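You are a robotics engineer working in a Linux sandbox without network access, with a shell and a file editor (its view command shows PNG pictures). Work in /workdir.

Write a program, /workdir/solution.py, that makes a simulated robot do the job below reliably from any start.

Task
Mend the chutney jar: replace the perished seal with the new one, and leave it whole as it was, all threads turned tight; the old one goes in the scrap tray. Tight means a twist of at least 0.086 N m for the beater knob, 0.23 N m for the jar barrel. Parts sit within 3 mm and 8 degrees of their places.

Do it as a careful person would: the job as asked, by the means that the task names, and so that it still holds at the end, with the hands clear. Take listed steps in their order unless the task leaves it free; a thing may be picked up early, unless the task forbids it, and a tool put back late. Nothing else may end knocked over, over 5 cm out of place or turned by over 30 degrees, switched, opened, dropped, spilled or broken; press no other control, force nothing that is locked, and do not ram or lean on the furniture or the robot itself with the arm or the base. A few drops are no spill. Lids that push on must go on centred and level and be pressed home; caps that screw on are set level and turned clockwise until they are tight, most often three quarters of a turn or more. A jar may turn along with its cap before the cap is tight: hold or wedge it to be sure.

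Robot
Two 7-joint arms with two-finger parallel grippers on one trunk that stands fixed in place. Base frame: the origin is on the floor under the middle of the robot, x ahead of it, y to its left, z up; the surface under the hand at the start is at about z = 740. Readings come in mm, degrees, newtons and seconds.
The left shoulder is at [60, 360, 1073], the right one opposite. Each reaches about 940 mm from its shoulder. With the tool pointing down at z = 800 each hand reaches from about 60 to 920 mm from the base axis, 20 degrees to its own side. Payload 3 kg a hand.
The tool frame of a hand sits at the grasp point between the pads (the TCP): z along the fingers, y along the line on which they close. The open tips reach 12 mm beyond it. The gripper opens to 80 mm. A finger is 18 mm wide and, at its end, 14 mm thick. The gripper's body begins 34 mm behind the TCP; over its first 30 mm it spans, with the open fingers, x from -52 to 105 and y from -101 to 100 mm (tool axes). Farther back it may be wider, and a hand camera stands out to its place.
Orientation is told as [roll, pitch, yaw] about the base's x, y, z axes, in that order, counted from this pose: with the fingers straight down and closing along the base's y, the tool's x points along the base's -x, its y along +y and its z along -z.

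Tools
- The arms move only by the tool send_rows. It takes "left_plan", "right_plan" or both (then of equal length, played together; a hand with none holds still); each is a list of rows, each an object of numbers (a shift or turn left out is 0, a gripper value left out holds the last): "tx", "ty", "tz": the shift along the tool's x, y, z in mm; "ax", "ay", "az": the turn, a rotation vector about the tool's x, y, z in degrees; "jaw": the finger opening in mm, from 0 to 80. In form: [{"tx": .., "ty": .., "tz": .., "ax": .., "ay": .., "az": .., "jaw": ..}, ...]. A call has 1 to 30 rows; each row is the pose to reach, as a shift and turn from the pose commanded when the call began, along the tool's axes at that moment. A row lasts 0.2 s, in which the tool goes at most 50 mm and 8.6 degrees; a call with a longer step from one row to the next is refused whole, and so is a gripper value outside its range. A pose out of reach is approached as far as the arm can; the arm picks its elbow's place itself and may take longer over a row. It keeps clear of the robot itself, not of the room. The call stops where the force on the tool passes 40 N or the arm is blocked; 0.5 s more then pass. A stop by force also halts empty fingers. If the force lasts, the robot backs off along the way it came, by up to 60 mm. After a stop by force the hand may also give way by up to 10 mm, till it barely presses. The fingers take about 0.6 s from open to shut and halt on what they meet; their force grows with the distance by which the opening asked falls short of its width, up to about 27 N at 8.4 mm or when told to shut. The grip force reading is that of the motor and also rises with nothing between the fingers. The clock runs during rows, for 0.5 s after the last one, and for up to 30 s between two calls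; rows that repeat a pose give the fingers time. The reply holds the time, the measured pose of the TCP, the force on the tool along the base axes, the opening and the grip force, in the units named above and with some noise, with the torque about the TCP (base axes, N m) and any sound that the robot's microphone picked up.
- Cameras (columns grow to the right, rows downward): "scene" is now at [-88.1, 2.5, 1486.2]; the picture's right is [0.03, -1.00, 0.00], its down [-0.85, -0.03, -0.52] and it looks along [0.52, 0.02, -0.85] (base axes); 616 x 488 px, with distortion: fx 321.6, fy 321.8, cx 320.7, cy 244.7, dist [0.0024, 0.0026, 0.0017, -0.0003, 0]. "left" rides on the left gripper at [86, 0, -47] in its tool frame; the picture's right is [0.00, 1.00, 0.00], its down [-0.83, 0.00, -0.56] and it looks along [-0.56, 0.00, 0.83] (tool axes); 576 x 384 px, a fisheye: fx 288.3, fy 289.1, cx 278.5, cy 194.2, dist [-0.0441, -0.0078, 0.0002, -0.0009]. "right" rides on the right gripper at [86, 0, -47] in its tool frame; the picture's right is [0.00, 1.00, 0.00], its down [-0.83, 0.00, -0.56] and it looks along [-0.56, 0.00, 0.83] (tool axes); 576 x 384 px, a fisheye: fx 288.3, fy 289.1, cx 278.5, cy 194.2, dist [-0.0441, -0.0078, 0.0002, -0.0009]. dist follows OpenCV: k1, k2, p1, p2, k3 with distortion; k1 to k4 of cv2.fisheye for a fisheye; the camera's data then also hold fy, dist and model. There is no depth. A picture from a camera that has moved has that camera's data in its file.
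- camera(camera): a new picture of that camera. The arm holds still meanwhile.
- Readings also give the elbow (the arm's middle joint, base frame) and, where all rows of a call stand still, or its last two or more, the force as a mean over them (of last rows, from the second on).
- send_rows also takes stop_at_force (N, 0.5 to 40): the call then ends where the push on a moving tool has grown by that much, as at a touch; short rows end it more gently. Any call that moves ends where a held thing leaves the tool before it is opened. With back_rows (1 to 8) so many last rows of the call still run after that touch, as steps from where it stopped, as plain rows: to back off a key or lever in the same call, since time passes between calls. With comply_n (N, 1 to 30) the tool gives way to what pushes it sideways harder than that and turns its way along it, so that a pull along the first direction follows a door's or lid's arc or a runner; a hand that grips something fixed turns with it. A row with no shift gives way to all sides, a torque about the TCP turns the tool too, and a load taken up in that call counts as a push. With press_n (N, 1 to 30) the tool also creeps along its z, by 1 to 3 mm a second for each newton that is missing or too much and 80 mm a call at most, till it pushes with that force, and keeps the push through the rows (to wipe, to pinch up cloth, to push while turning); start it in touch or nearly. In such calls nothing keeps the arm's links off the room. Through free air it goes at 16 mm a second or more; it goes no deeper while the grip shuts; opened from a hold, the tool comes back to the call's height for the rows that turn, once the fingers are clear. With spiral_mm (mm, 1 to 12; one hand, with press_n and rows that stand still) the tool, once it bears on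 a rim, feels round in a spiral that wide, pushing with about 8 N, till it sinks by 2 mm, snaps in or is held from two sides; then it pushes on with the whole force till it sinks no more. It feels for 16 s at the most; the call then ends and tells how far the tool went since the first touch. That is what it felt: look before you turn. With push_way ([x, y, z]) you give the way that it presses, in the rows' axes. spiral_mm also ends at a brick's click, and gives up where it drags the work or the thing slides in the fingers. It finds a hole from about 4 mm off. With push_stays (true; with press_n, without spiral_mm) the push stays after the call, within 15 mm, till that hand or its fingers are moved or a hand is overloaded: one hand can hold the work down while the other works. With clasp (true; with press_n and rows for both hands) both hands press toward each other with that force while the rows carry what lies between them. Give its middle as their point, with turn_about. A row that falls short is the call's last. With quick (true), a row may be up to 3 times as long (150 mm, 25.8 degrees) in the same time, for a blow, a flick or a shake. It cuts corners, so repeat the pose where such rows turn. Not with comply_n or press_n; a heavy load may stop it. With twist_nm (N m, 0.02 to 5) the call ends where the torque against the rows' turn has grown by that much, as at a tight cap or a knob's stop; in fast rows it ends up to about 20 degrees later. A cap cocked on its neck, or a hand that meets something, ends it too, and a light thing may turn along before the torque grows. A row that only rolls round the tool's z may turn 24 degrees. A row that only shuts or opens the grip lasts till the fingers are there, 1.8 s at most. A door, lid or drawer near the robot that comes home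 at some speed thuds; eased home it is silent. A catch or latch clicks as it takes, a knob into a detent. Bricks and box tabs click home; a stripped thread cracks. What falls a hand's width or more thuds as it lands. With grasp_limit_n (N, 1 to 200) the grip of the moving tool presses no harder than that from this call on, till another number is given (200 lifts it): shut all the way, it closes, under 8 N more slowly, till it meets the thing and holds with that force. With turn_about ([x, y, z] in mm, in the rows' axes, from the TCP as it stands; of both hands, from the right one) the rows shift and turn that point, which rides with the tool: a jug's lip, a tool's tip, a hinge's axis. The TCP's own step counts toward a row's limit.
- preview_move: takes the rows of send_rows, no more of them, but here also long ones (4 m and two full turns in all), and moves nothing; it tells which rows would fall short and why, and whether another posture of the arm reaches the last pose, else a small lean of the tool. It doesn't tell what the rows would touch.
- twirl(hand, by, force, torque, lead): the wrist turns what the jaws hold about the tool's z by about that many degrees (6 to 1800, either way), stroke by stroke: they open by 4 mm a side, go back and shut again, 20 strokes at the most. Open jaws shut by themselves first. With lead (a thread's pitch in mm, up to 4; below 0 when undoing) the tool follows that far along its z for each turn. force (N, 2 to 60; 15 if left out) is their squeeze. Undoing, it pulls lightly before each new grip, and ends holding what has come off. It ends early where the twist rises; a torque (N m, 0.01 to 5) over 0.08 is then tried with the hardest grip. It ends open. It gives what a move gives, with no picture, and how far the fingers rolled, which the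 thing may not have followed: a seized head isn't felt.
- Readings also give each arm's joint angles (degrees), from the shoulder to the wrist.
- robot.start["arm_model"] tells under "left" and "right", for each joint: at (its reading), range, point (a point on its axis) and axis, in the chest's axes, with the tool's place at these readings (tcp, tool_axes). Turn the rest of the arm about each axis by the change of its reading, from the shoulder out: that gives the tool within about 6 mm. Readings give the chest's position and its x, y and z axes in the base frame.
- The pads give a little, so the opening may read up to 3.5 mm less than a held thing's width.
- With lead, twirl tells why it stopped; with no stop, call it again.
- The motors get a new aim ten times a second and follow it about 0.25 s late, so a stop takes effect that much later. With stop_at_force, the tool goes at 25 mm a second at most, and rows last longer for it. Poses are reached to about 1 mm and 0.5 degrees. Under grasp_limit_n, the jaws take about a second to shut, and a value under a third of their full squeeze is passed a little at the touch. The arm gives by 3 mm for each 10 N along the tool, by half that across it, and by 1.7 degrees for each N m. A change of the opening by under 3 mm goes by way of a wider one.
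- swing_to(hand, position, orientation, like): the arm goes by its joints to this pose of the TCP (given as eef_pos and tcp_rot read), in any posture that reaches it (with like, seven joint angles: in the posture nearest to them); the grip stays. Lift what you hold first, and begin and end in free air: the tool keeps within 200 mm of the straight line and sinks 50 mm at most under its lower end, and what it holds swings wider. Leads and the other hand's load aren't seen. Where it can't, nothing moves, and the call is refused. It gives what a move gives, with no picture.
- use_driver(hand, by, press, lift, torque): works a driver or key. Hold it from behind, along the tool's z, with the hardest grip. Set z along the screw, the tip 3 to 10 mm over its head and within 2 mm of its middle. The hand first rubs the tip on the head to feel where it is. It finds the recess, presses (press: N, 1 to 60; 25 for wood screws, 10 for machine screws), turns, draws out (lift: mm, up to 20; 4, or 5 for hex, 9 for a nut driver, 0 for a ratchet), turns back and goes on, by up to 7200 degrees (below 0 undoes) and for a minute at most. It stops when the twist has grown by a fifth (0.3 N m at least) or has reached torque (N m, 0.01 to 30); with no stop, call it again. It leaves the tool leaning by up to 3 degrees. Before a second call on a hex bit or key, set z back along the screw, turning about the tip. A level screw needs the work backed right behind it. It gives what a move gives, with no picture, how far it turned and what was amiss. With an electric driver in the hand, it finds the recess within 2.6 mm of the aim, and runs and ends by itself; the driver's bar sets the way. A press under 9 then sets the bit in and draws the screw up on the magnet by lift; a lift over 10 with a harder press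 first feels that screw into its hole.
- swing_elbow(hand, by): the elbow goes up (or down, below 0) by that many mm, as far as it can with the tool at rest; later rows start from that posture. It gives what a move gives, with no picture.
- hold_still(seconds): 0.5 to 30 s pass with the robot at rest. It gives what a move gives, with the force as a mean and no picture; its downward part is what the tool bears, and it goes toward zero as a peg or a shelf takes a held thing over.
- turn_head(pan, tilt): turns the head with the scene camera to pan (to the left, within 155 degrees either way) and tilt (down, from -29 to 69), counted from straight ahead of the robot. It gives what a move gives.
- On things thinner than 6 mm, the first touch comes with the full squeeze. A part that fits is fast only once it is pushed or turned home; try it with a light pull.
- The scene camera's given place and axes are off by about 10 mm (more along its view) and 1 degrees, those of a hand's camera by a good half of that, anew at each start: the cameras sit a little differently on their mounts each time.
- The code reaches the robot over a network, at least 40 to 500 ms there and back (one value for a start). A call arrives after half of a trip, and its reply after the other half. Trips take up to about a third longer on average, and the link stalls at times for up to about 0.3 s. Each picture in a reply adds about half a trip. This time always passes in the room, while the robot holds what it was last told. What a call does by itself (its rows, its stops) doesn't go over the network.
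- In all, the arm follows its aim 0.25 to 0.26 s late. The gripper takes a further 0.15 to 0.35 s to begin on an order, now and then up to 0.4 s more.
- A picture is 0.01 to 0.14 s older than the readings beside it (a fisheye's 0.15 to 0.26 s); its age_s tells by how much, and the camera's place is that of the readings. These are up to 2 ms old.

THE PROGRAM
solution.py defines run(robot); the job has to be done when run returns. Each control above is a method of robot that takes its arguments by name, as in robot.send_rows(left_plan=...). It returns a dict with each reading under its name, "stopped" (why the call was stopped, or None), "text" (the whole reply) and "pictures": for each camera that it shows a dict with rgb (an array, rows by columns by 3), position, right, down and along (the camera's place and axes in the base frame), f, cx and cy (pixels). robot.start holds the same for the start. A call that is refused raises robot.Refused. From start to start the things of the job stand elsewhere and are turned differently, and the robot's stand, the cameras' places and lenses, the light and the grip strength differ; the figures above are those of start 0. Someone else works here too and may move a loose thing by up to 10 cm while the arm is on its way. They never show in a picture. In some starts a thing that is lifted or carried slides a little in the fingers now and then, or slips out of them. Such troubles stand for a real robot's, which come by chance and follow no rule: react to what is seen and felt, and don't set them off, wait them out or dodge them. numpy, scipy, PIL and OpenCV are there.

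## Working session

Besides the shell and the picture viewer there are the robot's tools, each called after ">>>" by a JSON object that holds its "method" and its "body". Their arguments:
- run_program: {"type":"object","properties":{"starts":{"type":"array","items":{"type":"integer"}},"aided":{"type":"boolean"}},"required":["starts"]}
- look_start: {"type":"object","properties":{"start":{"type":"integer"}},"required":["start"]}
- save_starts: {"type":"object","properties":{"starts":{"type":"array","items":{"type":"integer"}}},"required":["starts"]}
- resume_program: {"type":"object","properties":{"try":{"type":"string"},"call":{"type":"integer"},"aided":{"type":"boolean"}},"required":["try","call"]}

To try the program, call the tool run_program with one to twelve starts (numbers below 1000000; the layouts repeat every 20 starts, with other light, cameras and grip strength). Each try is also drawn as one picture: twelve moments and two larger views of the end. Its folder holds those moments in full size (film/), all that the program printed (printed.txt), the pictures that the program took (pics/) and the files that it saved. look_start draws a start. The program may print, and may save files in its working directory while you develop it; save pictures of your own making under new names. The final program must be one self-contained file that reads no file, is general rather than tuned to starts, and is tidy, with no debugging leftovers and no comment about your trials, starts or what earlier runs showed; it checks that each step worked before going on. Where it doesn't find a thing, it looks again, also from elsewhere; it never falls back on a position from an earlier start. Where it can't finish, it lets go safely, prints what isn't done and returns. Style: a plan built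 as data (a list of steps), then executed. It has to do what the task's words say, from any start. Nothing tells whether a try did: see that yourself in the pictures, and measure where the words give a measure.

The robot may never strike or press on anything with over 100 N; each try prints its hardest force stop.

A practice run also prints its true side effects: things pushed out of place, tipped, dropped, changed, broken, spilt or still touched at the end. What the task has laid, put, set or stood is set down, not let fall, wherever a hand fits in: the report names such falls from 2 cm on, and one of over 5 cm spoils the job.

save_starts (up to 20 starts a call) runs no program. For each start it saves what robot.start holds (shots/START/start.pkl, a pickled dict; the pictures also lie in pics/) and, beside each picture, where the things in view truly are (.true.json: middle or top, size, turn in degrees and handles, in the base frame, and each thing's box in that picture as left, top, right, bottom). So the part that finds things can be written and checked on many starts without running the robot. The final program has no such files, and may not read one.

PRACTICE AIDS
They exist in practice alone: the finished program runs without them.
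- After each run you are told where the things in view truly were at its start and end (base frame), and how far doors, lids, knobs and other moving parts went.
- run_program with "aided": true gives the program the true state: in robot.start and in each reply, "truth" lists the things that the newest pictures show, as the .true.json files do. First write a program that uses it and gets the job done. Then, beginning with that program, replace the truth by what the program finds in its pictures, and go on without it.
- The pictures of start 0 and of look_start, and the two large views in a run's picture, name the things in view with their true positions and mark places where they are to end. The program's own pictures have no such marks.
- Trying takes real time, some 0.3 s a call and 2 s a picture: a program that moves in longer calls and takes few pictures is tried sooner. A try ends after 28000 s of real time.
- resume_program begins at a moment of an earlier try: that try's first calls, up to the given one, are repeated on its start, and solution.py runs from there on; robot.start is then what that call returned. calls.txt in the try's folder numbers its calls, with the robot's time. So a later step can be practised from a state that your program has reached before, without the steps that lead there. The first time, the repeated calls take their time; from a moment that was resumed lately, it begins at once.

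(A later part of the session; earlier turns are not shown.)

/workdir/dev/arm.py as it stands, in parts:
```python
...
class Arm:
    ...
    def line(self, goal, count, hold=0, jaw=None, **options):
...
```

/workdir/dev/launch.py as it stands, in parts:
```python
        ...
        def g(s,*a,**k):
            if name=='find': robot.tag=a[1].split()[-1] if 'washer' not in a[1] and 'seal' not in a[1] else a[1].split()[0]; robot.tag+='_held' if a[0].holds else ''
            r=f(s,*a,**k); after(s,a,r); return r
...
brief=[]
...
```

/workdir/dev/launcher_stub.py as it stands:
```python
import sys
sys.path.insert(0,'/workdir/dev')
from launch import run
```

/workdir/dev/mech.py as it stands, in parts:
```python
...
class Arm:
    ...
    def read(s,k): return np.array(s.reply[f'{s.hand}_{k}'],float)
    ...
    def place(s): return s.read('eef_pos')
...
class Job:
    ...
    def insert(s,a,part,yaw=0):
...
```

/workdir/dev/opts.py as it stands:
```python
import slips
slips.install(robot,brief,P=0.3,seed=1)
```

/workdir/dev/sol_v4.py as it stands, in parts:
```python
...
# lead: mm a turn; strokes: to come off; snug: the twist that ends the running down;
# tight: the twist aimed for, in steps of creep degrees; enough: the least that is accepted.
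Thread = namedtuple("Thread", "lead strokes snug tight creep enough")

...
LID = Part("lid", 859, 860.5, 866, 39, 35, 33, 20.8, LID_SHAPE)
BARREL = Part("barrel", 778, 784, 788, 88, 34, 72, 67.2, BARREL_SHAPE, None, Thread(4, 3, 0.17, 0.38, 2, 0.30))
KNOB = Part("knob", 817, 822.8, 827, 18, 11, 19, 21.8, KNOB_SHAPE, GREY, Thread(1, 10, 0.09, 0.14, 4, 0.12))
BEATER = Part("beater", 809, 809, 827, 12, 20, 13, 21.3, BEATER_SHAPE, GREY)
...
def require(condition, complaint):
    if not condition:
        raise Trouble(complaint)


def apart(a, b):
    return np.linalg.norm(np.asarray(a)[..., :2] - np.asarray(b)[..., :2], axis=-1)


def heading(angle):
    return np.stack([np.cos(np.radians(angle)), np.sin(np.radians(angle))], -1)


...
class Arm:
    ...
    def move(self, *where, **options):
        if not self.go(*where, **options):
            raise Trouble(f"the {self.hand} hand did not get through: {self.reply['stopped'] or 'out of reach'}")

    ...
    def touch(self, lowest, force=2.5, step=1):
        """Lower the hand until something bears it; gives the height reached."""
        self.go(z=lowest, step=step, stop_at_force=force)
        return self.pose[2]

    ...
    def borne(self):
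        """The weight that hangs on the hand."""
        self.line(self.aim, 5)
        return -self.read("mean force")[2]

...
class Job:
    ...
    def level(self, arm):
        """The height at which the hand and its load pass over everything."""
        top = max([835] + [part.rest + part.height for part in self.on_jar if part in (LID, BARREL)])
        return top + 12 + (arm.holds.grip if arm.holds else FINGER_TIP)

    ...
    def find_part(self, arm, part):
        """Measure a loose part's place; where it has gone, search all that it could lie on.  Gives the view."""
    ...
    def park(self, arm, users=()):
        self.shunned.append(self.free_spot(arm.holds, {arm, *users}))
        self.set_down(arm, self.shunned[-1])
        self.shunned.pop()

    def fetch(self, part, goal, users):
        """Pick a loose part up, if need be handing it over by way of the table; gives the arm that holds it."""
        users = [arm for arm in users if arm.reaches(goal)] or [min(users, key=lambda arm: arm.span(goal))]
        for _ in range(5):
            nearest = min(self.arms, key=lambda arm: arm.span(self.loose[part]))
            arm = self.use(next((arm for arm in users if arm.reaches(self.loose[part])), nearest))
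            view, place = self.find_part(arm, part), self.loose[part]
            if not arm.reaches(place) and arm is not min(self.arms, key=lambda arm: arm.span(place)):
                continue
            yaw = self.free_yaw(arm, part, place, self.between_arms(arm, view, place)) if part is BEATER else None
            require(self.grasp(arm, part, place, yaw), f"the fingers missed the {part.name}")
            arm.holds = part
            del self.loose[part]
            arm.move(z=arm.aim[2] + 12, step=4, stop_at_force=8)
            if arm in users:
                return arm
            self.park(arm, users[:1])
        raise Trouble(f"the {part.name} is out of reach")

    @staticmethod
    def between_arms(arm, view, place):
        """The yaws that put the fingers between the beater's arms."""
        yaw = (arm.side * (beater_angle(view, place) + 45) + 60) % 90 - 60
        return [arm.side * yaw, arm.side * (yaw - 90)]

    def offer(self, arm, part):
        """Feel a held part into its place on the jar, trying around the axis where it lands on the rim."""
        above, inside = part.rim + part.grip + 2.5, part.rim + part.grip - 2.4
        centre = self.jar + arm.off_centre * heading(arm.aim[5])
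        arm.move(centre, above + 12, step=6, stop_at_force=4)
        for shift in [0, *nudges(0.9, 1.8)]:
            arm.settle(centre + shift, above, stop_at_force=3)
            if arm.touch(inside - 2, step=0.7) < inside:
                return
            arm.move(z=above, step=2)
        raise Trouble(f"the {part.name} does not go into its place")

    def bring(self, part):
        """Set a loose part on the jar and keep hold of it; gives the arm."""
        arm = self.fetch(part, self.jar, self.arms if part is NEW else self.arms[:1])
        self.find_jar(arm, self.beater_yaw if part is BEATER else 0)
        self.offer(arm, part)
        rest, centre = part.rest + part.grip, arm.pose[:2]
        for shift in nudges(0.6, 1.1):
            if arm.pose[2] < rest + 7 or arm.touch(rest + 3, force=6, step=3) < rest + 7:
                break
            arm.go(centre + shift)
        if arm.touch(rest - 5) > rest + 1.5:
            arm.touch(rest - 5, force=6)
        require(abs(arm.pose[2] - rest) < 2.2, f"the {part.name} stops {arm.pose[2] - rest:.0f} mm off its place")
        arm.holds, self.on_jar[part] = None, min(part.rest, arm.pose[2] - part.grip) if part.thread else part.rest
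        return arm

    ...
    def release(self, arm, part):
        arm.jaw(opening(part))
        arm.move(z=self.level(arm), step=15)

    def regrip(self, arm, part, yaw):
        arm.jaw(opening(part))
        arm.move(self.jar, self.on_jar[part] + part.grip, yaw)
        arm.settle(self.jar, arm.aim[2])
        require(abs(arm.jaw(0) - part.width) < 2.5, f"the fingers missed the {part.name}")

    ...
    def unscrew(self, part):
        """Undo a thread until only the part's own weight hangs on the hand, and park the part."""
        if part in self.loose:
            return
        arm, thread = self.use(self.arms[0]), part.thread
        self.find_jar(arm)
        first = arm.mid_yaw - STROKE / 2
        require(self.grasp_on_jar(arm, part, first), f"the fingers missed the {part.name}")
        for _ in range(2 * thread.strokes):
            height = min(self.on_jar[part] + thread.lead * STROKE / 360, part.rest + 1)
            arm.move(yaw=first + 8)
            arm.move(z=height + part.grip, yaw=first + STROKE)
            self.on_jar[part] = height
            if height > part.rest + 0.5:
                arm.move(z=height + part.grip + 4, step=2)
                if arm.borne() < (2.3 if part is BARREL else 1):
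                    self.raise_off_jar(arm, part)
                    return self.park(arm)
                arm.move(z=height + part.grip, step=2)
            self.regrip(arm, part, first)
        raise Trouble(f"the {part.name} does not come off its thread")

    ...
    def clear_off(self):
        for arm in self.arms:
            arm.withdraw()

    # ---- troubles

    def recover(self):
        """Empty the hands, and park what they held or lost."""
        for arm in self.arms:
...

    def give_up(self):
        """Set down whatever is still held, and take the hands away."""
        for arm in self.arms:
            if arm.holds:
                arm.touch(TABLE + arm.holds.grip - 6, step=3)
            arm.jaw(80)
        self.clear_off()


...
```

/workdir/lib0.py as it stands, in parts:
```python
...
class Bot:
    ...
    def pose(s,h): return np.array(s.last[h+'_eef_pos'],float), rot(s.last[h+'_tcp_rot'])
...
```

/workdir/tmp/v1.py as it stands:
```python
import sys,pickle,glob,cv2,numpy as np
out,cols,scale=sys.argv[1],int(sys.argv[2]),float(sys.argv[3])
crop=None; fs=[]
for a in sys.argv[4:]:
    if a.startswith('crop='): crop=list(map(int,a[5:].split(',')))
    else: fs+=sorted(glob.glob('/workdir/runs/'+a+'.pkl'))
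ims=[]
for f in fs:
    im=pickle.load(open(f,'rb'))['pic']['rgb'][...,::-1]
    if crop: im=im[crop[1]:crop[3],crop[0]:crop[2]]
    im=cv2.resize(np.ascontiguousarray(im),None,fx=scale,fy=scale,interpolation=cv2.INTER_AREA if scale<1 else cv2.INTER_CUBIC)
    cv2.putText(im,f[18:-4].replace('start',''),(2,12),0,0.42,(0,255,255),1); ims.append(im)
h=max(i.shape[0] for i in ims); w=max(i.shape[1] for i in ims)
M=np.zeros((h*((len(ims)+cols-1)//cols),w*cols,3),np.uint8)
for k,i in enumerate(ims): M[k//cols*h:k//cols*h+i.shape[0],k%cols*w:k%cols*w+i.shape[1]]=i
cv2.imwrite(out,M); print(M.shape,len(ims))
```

```bash
cd /workdir && n=$(grep -n "stops 2 mm" runs/026_start2/log.txt | head -1 | cut -d: -f1); ./lg 026 2 $((n-22)),$n 140; echo; n=$(grep -n "in row 10" runs/026_start5/log.txt | head -1 | cut -d: -f1); ./lg 026 5 $((n-8)),$((n+16)) 140; echo; grep -A2 "camera right beater" runs/026_start14/log.txt | grep search
```

```text
292  r {stop_: 5} [551.7,124.7,752.4] r [-0.1,-0.1,-0.2] F [-0.4,-0.6,1.1] w 34.1 0.0
293  r  [549.6,124.6,752.3] r [-0.1,-0.1,-0.2] F [0.2,0.0,-0.1] w 34.1 0.1
294  r  [548.4,124.7,753.5] r [-0.1,-0.1,-0.2] F [0.3,-0.3,-0.1] w 34.1 0.0
295  r  [549.1,125.2,753.0] r [-0.1,-0.1,0.3] F [-0.1,0.3,0.2] w 34.1 0.1
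296  r  [549.1,125.2,753.0] r [-0.1,-0.1,0.3] F [-0.1,0.1,-1.2] w 18.4 31.6
297  r {stop_: 8} [549.3,124.8,764.8] r [-0.1,-0.1,0.2] F [-0.7,-0.3,0.3] w 18.4 31.4
298  r  [549.8,124.3,848.6] r [0.0,0.2,0.2] F [-0.2,0.5,-0.7] w 18.4 31.8
299  r  [765.5,-68.8,849.2] r [0.1,0.2,0.3] F [-0.1,1.6,0.3] w 18.3 32.1
300  r  [765.1,-69.9,853.3] r [0.1,0.2,0.2] F [-0.2,-0.4,0.2] w 18.3 31.8
301 camera right jar_held
   search 8 [763.54 -71.01 778.4 ] 0.68
   FOUND jar [763.54 -71.01 778.4 ]
302  r {stop_: 4} [765.8,-71.1,852.8] r [0.1,0.2,0.2] F [0.4,0.9,0.0] w 18.3 31.9
303  r {stop_: 3} [765.4,-71.0,841.8] r [0.1,0.2,0.2] F [-0.4,-0.3,-0.7] w 18.3 32.3
304  r  [764.2,-71.0,841.9] r [0.1,0.2,0.2] F [-0.2,0.0,1.4] w 18.3 31.8
305  r  [763.2,-70.9,842.5] r [0.0,-0.2,-0.2] F [0.3,-0.5,0.3] w 18.3 31.9
306  r  [763.2,-70.9,842.5] r [0.0,-0.2,-0.2] F [-0.5,0.1,0.2] w 18.3 32.3
307  r {stop_: 2.5} [763.4,-69.9,835.7] r [0.0,-0.2,-0.2] F [-0.6,-1.0,0.1] w 18.3 32.2
   OFFERED new seal [0.12 0.  ]
308  r {stop_: 6} [764.0,-71.4,804.5] r [0.0,-0.2,-0.2] F [0.8,0.1,0.9] w 18.3 32.2
309  r {stop_: 2.5} [764.1,-71.3,803.3] r [0.0,-0.2,-0.2] F [-0.2,-0.1,0.3] w 18.3 32.3 STOP row 4 
310  r {stop_: 6} [764.1,-71.3,803.3] r [0.0,-0.2,-0.2] F [-0.4,1.0,0.2] w 18.3 32.0 STOP row 5 
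>>>   the new seal stops 2 mm off its place

   search 8 [641.56 -42.76 778.4 ] 0.63
   FOUND jar [641.56 -42.76 778.4 ]
202  r  [642.0,-43.2,872.9] r [-0.2,-0.2,-41.2] F [-0.8,-0.9,1.0] w 36.6 0.2
203  r {stop_: 5} [641.9,-42.8,846.1] r [-0.2,-0.2,-40.7] F [-1.2,0.6,0.4] w 36.6 0.1
204  r {stop_: 5} [642.0,-42.8,841.8] r [-0.2,-0.2,-40.7] F [0.3,0.3,-0.3] w 36.6 0.0
205  r  [642.1,-42.8,841.8] r [-0.2,-0.2,-40.7] F [-0.8,-1.2,0.1] w 21.6 27.1
206  r  [642.1,-42.6,842.1] r [-0.1,-0.2,-33.2] F [0.5,0.9,0.9] Tz -0.12 w 21.6 26.7
207  r  [641.6,-42.7,842.7] r [0.3,0.5,137.2] F [-0.1,-1.6,0.9] w 0.0 21.6 STOP row 10 the held thing left the tool
>>>   the right hand did not get through: stopped in row 10 (right hand): the held thing left the tool; the commanded pose is now the measur
208  r  [641.2,-42.7,842.4] r [0.4,0.5,137.3] F [-0.3,-0.6,0.5] w 44.1 0.1
209  l  [380.2,559.8,1079.9] r [0.0,0.2,0.1] F [0.1,-0.6,0.6] w 80.4 0.1
210  r  [642.4,-43.1,868.6] r [0.4,0.5,137.4] F [0.2,-0.4,0.1] w 44.1 0.1
211  r  [641.0,-41.8,868.1] r [0.0,0.0,0.2] F [-0.2,-0.2,0.0] w 44.1 0.0
212  r  [641.3,-42.1,868.1] r [0.0,0.0,0.2] F [0.0,-0.1,-0.8] w 44.1 0.1
213  r  [641.3,-42.5,872.6] r [0.0,0.0,0.2] F [0.5,0.1,0.0] w 44.1 0.1
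214 camera right jar
   search 8 [642.41 -43.37 778.4 ] 0.62
   FOUND jar [642.41 -43.37 778.4 ]
215  r  [642.8,-43.4,872.6] r [0.1,0.1,-40.6] F [1.0,0.3,0.7] w 44.1 0.0
216  r  [642.6,-43.0,872.6] r [0.1,0.1,-40.4] F [-0.4,-0.2,0.6] w 35.8 0.1
217  r {stop_: 5} [641.7,-43.6,845.6] r [0.1,0.1,-40.4] F [0.3,0.3,-0.1] w 35.8 0.1
218  r {stop_: 5} [642.5,-43.3,841.6] r [0.1,0.1,-40.4] F [-0.1,0.2,-0.4] w 35.8 0.0
219  r  [642.5,-43.3,841.6] r [0.1,0.1,-40.4] F [-0.3,0.0,0.7] w 21.5 27.0
220  r  [642.8,-42.7,841.7] r [-0.2,-0.1,-32.6] F [1.5,0.3,0.6] Tz -0.13 w 21.4 27.0

   search 8 [457.99 -23.48 740.  ] 0.12
   search 110 [481.75  -3.86 740.  ] 0.87
   search 8 [480.37  -6.35 740.  ] 0.83
   search 8 [480.4   -5.78 740.  ] 0.82
   search 8 [480.46  -5.83 740.  ] 0.83
   search 8 [537.86 111.35 740.  ] 0.85
```

```bash
cd /workdir && n=$(grep -n "in row 10" runs/026_start5/log.txt | head -1 | cut -d: -f1); ./lg 026 5 $((n+17)),$((n+18)) 140;  ./lg 026 5 $((n+32)),$((n+50)) 140; grep -o "beater knob\[[^ ]*\|jar foot\[[^ ]*" runs/026_start5/log.txt | uniq | head -24 | tr '\n' ' '; python3 tmp/v1.py tmp/m.png 3 1 crop=140,100,440,384 026_start5/214* 026_start5/22[5-9]* 026_start5/201*; grep -n "^20[67] \|^22[01] " runs/026_start5/calls.txt | cut -c1-400
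```

```text
221  r  [643.5,-43.9,843.9] r [0.0,0.1,161.4] F [1.0,0.0,0.5] w 0.0 21.3 STOP row 11 the held thing left the tool
>>>   the right hand did not get through: stopped in row 11 (right hand): the held thing left the tool; the commanded pose is now the measur
232  r {stop_: 5} [642.8,-42.0,842.4] r [-0.1,0.1,-41.0] F [-0.3,0.2,0.0] w 36.4 0.1
233  r  [643.9,-43.4,841.7] r [-0.1,0.1,-41.0] F [0.6,-0.2,0.2] w 36.4 0.0
234  r  [643.9,-43.3,841.8] r [-0.1,0.1,-41.0] F [0.1,0.7,-0.2] w 36.4 0.1
235  r  [643.8,-43.3,842.0] r [0.2,-0.3,-41.0] F [-0.3,-0.2,0.8] w 21.9 27.1
236  r  [643.7,-43.1,842.0] r [0.2,-0.3,-32.7] F [0.4,0.1,-0.1] w 21.9 26.7
237  r  [643.6,-42.9,842.9] r [0.1,0.4,-150.9] F [-1.0,-0.8,1.0] w 21.9 27.4
238  r  [643.6,-42.8,846.6] r [0.2,0.4,-151.0] F [0.3,-1.3,0.5] w 21.9 27.0
239  r  [643.5,-42.8,846.4] r [0.2,0.4,-151.0] F [0.8,-0.4,0.4] w 21.9 27.1
240  r {stop_: 8} [643.4,-42.7,851.0] r [0.2,0.4,-151.0] F [-0.4,-0.1,0.7] w 21.9 27.0
   SPOT knob [ 488. -100.  740.]
241  r  [643.3,-42.9,854.9] r [0.2,0.4,-151.0] F [0.3,-1.1,0.0] w 21.9 27.0
242  r  [643.8,-41.7,855.1] r [-0.2,0.0,0.6] F [0.3,0.7,0.0] w 21.9 27.2
243  r  [488.8,-100.3,855.1] r [-0.2,-0.2,60.2] F [-0.5,-0.5,-0.3] w 21.9 27.1
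244  r {stop_: 5} [488.6,-99.9,769.8] r [-0.2,-0.2,60.1] F [0.4,0.8,-0.3] w 21.9 27.4
245  r {stop_: 2.5} [488.5,-99.9,759.1] r [-0.2,-0.2,60.1] F [-0.4,0.6,0.3] w 21.9 26.9 STOP row 12 
246  r  [488.4,-99.9,759.1] r [-0.2,-0.2,60.1] F [-0.7,-0.5,-0.2] w 36.0 0.0
247  r  [487.5,-100.7,787.7] r [-0.2,-0.2,60.0] F [-0.9,-0.6,-0.8] w 36.0 0.2
>>> lift off the beater
jar foot[636,-42,790]y-89t0 jar foot[636,-42,790]y-87t0 beater knob[641,-42,826]y-87t0 jar foot[636,-42,790]y-87t0 beater knob[641,-42,826]y-87t0 jar foot[636,-42,790]y-88t0 beater knob[641,-42,832]y126t0 jar foot[632,-34,798]y-88t16 beater knob[631,-23,838]y128t16 jar foot[630,-36,797]y-88t16 beater knob[627,-27,838]y111t16 jar foot[638,-42,790]y-86t0 beater knob[488,-101,749]y-76t0 jar foot[638,-42,790]y-86t0 beater knob[488,-101,749]y-76t0 jar foot[638,-42,790]y-86t0 beater knob[488,-101,749]y-76t0 jar foot[638,-42,790]y-86t0 beater knob[488,-101,749]y-76t0 jar foot[638,-43,790]y-87t0 beater knob[488,-101,749]y-76t0 jar foot[637,-43,790]y-87t0 beater knob[488,-101,749]y-76t0 jar foot[637,-43,790]y-87t0 (284, 900, 3) 3
206:206 368.2 s send_rows
207:207 370.8 s send_rows
220:220 387.7 s send_rows
221:221 390.5 s send_rows
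```

View /workdir/tmp/m.png

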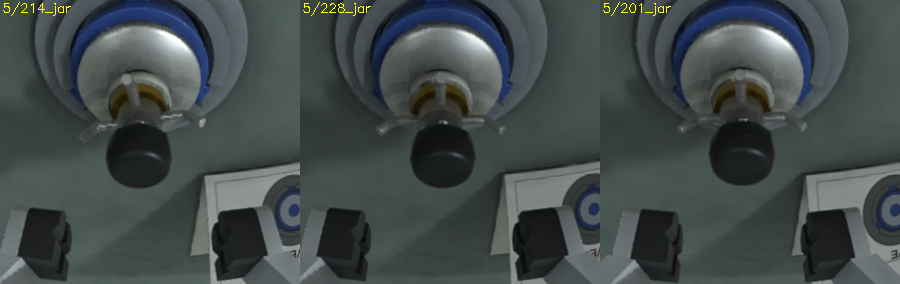

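```bash
cd /workdir && rm dev/opts.py; for p in "OFFERED knob" "OFFERED barrel"; do n=$(grep -n "$p" runs/024_start24/log.txt | cut -d: -f1); ./lg 024 24 $((n-2)),$((n+6)) 130; done; grep -h ">>>   " runs/01[3-9]*/log.txt 2>/dev/null| sort | uniq -c | sort -rn | head -20; for s in 103 104 112; do cat runs/020_start$s/printed.txt | grep "^ "; done
```

```text
367  r {stop_: 3} [723.2,-48.8,848.5] r [-0.3,0.2,0.2] F [-0.3,0.5,-0.2] w 21.5 34.9
368  r {stop_: 2.5} [723.5,-48.9,841.2] r [-0.2,0.3,0.2] F [-0.9,0.5,1.0] w 21.5 35.4
   OFFERED knob [-0.84  0.  ]
369  r {stop_: 2.5} [723.7,-49.0,841.2] r [-0.2,0.3,0.2] F [0.8,-1.2,0.8] w 21.5 35.4 STOP row 3 
370  r  [723.6,-49.0,841.1] r [-0.2,0.3,0.2] F [0.0,0.0,0.5] w 36.1 0.1
371  r  [724.0,-48.4,840.9] r [-0.1,0.1,-159.1] F [0.8,-0.1,-0.1] w 36.1 0.1
372  r  [724.1,-48.7,841.1] r [0.3,-0.1,-160.1] F [-0.4,0.1,0.4] w 36.1 0.2
373  r  [724.1,-48.7,841.0] r [0.3,-0.1,-160.1] F [-0.1,-0.5,-0.3] w 21.7 35.0
374  r {twist: 0.09} [725.1,-49.1,840.5] r [-0.1,0.2,-50.5] F [1.9,1.1,-0.4] w 21.7 34.7
452  r  [725.5,-48.7,862.3] r [0.0,-0.3,0.1] F [-1.0,-0.6,-1.3] w 67.3 35.4
453  r {stop_: 2.5} [725.2,-48.4,855.7] r [0.0,0.3,0.0] F [1.4,0.6,-0.2] w 67.3 35.5 STOP row 10 
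   OFFERED barrel [-0.14  0.  ]
454  r {stop_: 2.5} [725.2,-48.3,855.7] r [0.0,0.3,0.0] F [0.4,0.1,0.9] w 67.3 34.9 STOP row 3 
455  r  [725.2,-48.4,855.6] r [0.0,0.3,0.0] F [0.4,-0.3,0.3] w 79.9 0.0
456  r  [724.2,-48.4,856.1] r [0.3,0.0,-158.7] F [0.2,0.0,0.0] w 79.9 0.0
457  r  [725.3,-49.3,855.1] r [-0.2,0.1,-158.7] F [0.4,0.1,0.0] w 79.9 0.1
458  r  [725.3,-48.3,855.0] r [-0.2,0.1,-158.7] F [-1.0,0.0,-0.3] w 79.9 0.1
459  r  [725.7,-48.1,855.0] r [0.1,0.0,-159.1] F [-0.5,1.3,-0.2] w 67.3 35.0
     25 >>>   the right hand did not get through: out of reach
      6 >>>   the right hand did not get through: stopped in row 6 (right hand): the force on the tool changed by as much as was asked; the commanded pose now lies on the row's line, as far along as the tool got
      2 >>>   the right hand did not get through: stopped in row 5 (right hand): the force on the tool changed by as much as was asked; the commanded pose now lies on the row's line, as far along as the tool got
      1 >>>   the right hand did not get through: stopped in row 12 (right hand): the force on the tool changed by as much as was asked; the commanded pose now lies on the row's line, as far along as the tool got
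      1 >>>   the nylon washer stops 19 mm off its place
      1 >>>   the nylon washer stops 18 mm off its place
      1 >>>   the nylon washer does not go into its place
      1 >>>   the jar, the tray and the spares board are not all in view
      1 >>>   the beater stops 10 mm off its place
  the beater stops 2 mm off its place
  the nylon washer stops 3 mm off its place
  the beater stops 7 mm off its place
```

```bash
cd /workdir && cat > solution.py <<'EOF'
import sys
sys.path.insert(0,'/workdir/dev')
import numpy as np, sol
def run(robot):
    arm=sol.Arm(robot,'right',(420,-330)); z=arm.aim[2]; w=arm.width; xy=arm.aim[:2].copy()
    def test(n,up=4):
        arm.go(z=z+up,step=2); b=arm.borne(); print(n,'borne %.1f z+%.1f w%.1f'%(b,arm.pose[2]-z,arm.width)); arm.go(z=z,step=2); return b
    def turn(d,n=1,dz=0):
        o=[]
        for i in range(n): arm.go(yaw=arm.aim[5]+d,z=z+dz); o.append(round(float(arm.read('wrist_torque')[2]),2))
        print('turn',d,o)
    test('held')
    arm.jaw(min(80,w+14)); arm.jaw(0); test('regripped')
    for way in ('cw','ccw'):
        arm.go(z=z+11,step=3); print('up',round(arm.borne(),1)); arm.jaw(min(80,w+5)); arm.borne(); arm.jaw(min(80,w+14)); arm.go(z=z,step=3); arm.jaw(0)
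        test('dropped',3)
        if way=='cw': turn(-25,4); turn(25,3); test('a',3); turn(8,6); test('b',3)
        else: turn(4,4); test('c',3); turn(4,4,2); test('d',3)
EOF
```

```text
(no output)
```

>>> {"method": "resume_program", "body": {"try": "024_start24", "call": 369}}

```text
start 24: the program ran to its end; ended at 664 s after 61 calls; force stops 0; side effects: cj nut is still touched; picture: runs/027_start24/film.png
truly, at the start (base frame, mm): jar holder middle [726.0, -49.0, 754.0], turned -56.0 degrees; jar foot middle [722.0, -51.0, 790.0], turned -56.0 degrees; new seal middle [711.0, 297.0, 760.0], turned -91.0 degrees; jar barrel middle [726.0, -49.0, 822.0], turned -56.0 degrees; chutney jar lid middle [726.0, -49.0, 879.0], turned -56.0 degrees; scrap top [721.0, -269.0, 744.0], turned -118.0 degrees; spares board middle [711.0, 297.0, 751.0], turned -91.0 degrees; chutney jar leaflet middle [972.0, 204.0, 873.0], turned -79.0 degrees; scrap tray middle [721.0, -269.0, 751.0], turned -118.0 degrees
truly, at the end (base frame, mm): jar holder middle [726.0, -49.0, 754.0], turned -56.0 degrees; jar foot middle [721.0, -51.0, 790.0], turned -55.0 degrees; new seal middle [724.0, -48.0, 792.0], turned -89.0 degrees; nylon washer middle [724.0, -48.0, 800.0], turned -53.0 degrees; thrust washer middle [724.0, -48.0, 806.0], turned -53.0 degrees; wire beater middle [724.0, -48.0, 815.0], turned -53.0 degrees; beater knob middle [724.0, -47.0, 833.0], turned 126.0 degrees; jar barrel middle [572.0, -341.0, 784.0], turned 135.0 degrees; chutney jar lid middle [616.0, 64.0, 759.0], turned -172.0 degrees; perished seal middle [719.0, -274.0, 748.0], turned -25.0 degrees; scrap top [721.0, -269.0, 744.0], turned -118.0 degrees; scrap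 tray middle [721.0, -269.0, 751.0], turned -118.0 degrees; chutney jar leaflet middle [972.0, 204.0, 873.0], turned -79.0 degrees; spares board middle [711.0, 298.0, 751.0], turned -91.0 degrees
held borne 1.7 z+3.8 w21.6
regripped borne 1.8 z+3.6 w21.7
up 1.9
dropped borne 1.7 z+2.0 w21.8
turn -25 [0.01, 0.03, -0.02, -0.02]
turn 25 [-0.03, 0.01, -0.02]
a borne 1.8 z+2.1 w21.8
turn 8 [0.0, 0.01, -0.01, -0.05, 0.02, -0.02]
b borne -0.0 z+2.6 w21.8
up -0.0
dropped borne 1.7 z+2.1 w22.1
turn 4 [-0.05, -0.3, -0.29, -0.24]
c borne 0.4 z+3.1 w22.4
turn 4 [0.0, -0.01, -0.04, 0.02]
d borne 0.1 z+2.9 w22.4
```

>>> {"method": "resume_program", "body": {"try": "024_start24", "call": 454}}

```text
start 24: the program ran to its end; ended at 807 s after 61 calls; force stops 0; side effects: cj barrel is still touched; picture: runs/028_start24/film.png
truly, at the start (base frame, mm): jar holder middle [726.0, -49.0, 754.0], turned -56.0 degrees; jar foot middle [722.0, -51.0, 790.0], turned -56.0 degrees; new seal middle [711.0, 297.0, 760.0], turned -91.0 degrees; jar barrel middle [726.0, -49.0, 822.0], turned -56.0 degrees; chutney jar lid middle [726.0, -49.0, 879.0], turned -56.0 degrees; scrap top [721.0, -269.0, 744.0], turned -118.0 degrees; spares board middle [711.0, 297.0, 751.0], turned -91.0 degrees; chutney jar leaflet middle [972.0, 204.0, 873.0], turned -79.0 degrees; scrap tray middle [721.0, -269.0, 751.0], turned -118.0 degrees
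truly, at the end (base frame, mm): jar holder middle [725.0, -48.0, 754.0], turned -45.0 degrees; jar foot middle [721.0, -52.0, 790.0], turned -44.0 degrees; new seal middle [725.0, -48.0, 792.0], turned -78.0 degrees; nylon washer middle [725.0, -48.0, 800.0], turned -42.0 degrees; thrust washer middle [725.0, -48.0, 806.0], turned -42.0 degrees; wire beater middle [725.0, -48.0, 815.0], turned -42.0 degrees; beater knob middle [725.0, -48.0, 826.0], turned 59.0 degrees; jar barrel middle [724.0, -48.0, 829.0], turned -171.0 degrees; chutney jar lid middle [616.0, 64.0, 759.0], turned -172.0 degrees; perished seal middle [719.0, -274.0, 748.0], turned -25.0 degrees; scrap top [721.0, -269.0, 744.0], turned -118.0 degrees; scrap tray middle [721.0, -269.0, 751.0], turned -118.0 degrees; chutney jar leaflet middle [972.0, 204.0, 873.0], turned -79.0 degrees; spares board middle [711.0, 298.0, 751.0], turned -91.0 degrees
held borne 3.0 z+2.8 w67.3
regripped borne 3.0 z+1.9 w67.4
up 3.1
dropped borne 3.1 z+1.3 w67.6
turn -25 [0.01, 0.0, 0.01, -0.03]
turn 25 [-0.05, 0.0, -0.06]
a borne 3.2 z+1.8 w67.6
turn 8 [-0.01, 0.01, -0.03, 0.04, 0.01, 0.01]
b borne 1.2 z+2.3 w67.6
up 1.3
dropped borne 3.1 z+2.3 w67.5
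turn 4 [-0.1, -0.48, -0.47, -0.5]
c borne 1.3 z+2.6 w67.5
turn 4 [0.02, 0.05, 0.0, -0.02]
d borne 1.1 z+2.7 w67.4
```

```bash
cd /workdir && cp dev/launcher_stub.py solution.py && python3 - <<'EOF'
s=open('dev/sol.py').read()
def rep(a,b):
    global s
    assert s.count(a)==1,(s.count(a),a)
    s=s.replace(a,b)
rep('''# tight: the twist aimed for, in steps of creep degrees; enough: the least that is accepted.
Thread = namedtuple("Thread", "lead strokes snug tight creep enough")''',
'''# tight: the twist aimed for, in steps of creep degrees; enough: the least that is accepted;
# weight: with more than that on the hand, the jar's foot hangs on the part.
Thread = namedtuple("Thread", "lead strokes snug tight creep enough weight")''')
rep("Thread(4, 3, 0.17, 0.38, 2, 0.30)","Thread(4, 3, 0.17, 0.38, 2, 0.30, 2.2)")
rep("Thread(1, 10, 0.09, 0.14, 4, 0.12)","Thread(1, 10, 0.09, 0.14, 4, 0.12, 1.0)")
rep('''            if height > part.rest + 0.5:
                arm.move(z=height + part.grip + 4, step=2)
                if arm.borne() < (2.3 if part is BARREL else 1):
                    self.raise_off_jar(arm, part)
                    return self.park(arm)
                arm.move(z=height + part.grip, step=2)
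''','''            if height > part.rest + 0.5 and self.comes_free(arm, part):
                self.raise_off_jar(arm, part)
                return self.park(arm)
''')
rep('''    @staticmethod
    def tighten(arm, thread):''','''    @staticmethod
    def comes_free(arm, part):
        """Lift a threaded part a little and weigh it; it is lowered again if the thread has it."""
        arm.move(z=arm.aim[2] + 4, step=2)
        free = arm.borne() < part.thread.weight
        if not free:
            arm.move(z=arm.aim[2] - 4, step=2)
        return free

    @staticmethod
    def tighten(arm, thread):''')
rep('''        require(abs(arm.pose[2] - rest) < 2.2, f"the {part.name} stops {arm.pose[2] - rest:.0f} mm off its place")
        arm.holds, self.on_jar[part] = None, min(part.rest, arm.pose[2] - part.grip) if part.thread else part.rest
''','''        require(abs(arm.pose[2] - rest) < 2.2, f"the {part.name} stops {arm.pose[2] - rest:.0f} mm off its place")
        arm.holds, self.on_jar[part] = None, part.rest
''')
rep('''        self.find_part(arm, part)

    def slide_on''','''        self.find_part(arm, part)
        require(self.loose[part][2] == TRAY_FLOOR, f"the {part.name} is not in the tray")

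    def slide_on''')
rep('''        for arm in self.arms:
            if arm.holds:
                arm.move(z=max(arm.aim[2], self.level(arm)), step=8)
''','''        for arm in self.arms:
            part = arm.holds
            if part and part.thread and apart(arm.aim, self.jar) < 10 and not self.comes_free(arm, part):
                self.leave_on_thread(arm, part)
            elif part:
                arm.move(z=max(arm.aim[2], self.level(arm)), step=8)
''')
rep('''                    if part.thread:     # it has caught on its thread and must not be pulled
                        self.on_jar[part] = height
                        return self.release(arm, part)
''','''                    if part.thread and not self.comes_free(arm, part):
                        return self.leave_on_thread(arm, part)
''')
rep('''    def give_up(self):''','''    def leave_on_thread(self, arm, part):
        """Start a part that has caught on its thread by a quarter turn, so that it can go on either way."""
        arm.touch(part.rest + part.grip - 4)
        self.on_jar[part] = part.rest
        self.regrip(arm, part, arm.mid_yaw)
        arm.move(yaw=arm.aim[5] - 90)
        self.release(arm, part)

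    def give_up(self):''')
open('dev/sol.py','w').write(s)
EOF
grep -h -A1 "OFFERED \(knob\|barrel\)" runs/02[4-6]*/log.txt | grep -o "p \[[^]]*\]" | awk -F, '{print int($3+0.5)}' | sort -n | uniq -c | tr '\n' ' '
cat > dev/faults.py <<'EOF'
# harness only: wrong beliefs (as if things had been moved), slides in the fingers, falls onto the thread
import numpy as np, sol
def moved(robot,brief,P=0.2,seed=0):
    rng=np.random.default_rng(int(abs(robot.start['right_eef_pos'][0])*10+abs(robot.start['left_ft_force'][0])*1e5)+seed)
    J=sol.Job; f=J.find
    def find(s,arm,name,spot,guess,stance):
        if rng.random()<P*(0.6 if name=='jar' else 1.5) and not s.setbacks:
            d=np.r_[sol.heading(rng.uniform(0,360))*rng.uniform(50,100),0]
            if not s.leaflet.any() or sol.apart(sol.MAP[s.leaflet],guess+d).min()>110:
                robot.say('   MOVED',name,d.round()); brief.append(' mv:'+name[:4]); true=guess; guess=guess+d
                if name=='jar': s.jar=guess[:2]
                if name=='new seal' and guess[2]==sol.SPARE_SEAT: s.board=guess[:2]
                if name=='scrap tray': s.tray=guess
        return f(s,arm,name,spot,guess,stance)
    J.find=find
def slid(robot,brief,by=3.0):
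    J=sol.Job; g=J.grasp; done=set()
    def grasp(s,arm,part,place,yaw):
        if part.thread and place[2]==sol.TABLE and part not in done:
            done.add(part); brief.append(' slid'); place=place+(0,0,by)
        return g(s,arm,part,place,yaw)
    J.grasp=grasp
def fall_back(robot,brief):
    J=sol.Job; r=J.raise_off_jar; done=set()
    def raise_off_jar(s,arm,part):
        r(s,arm,part)
        if part.thread and part not in done:
            done.add(part); arm.line(arm.aim,1,jaw=min(80,arm.width+5)); arm.borne(); arm.line(arm.aim+(0,0,30,0,0,0),2); arm.line(arm.aim,1,jaw=0)
    J.raise_off_jar=raise_off_jar
EOF
cat > dev/opts.py <<'EOF'
import faults
faults.moved(robot,brief)
k=int(abs(robot.start['right_eef_pos'][0])*10)%3
if k<2: faults.slid(robot,brief,(3,6)[k])
else: faults.fall_back(robot,brief)
EOF
```

```text
      5 841      12 842       1 843       1 855      13 856       3 857 
```

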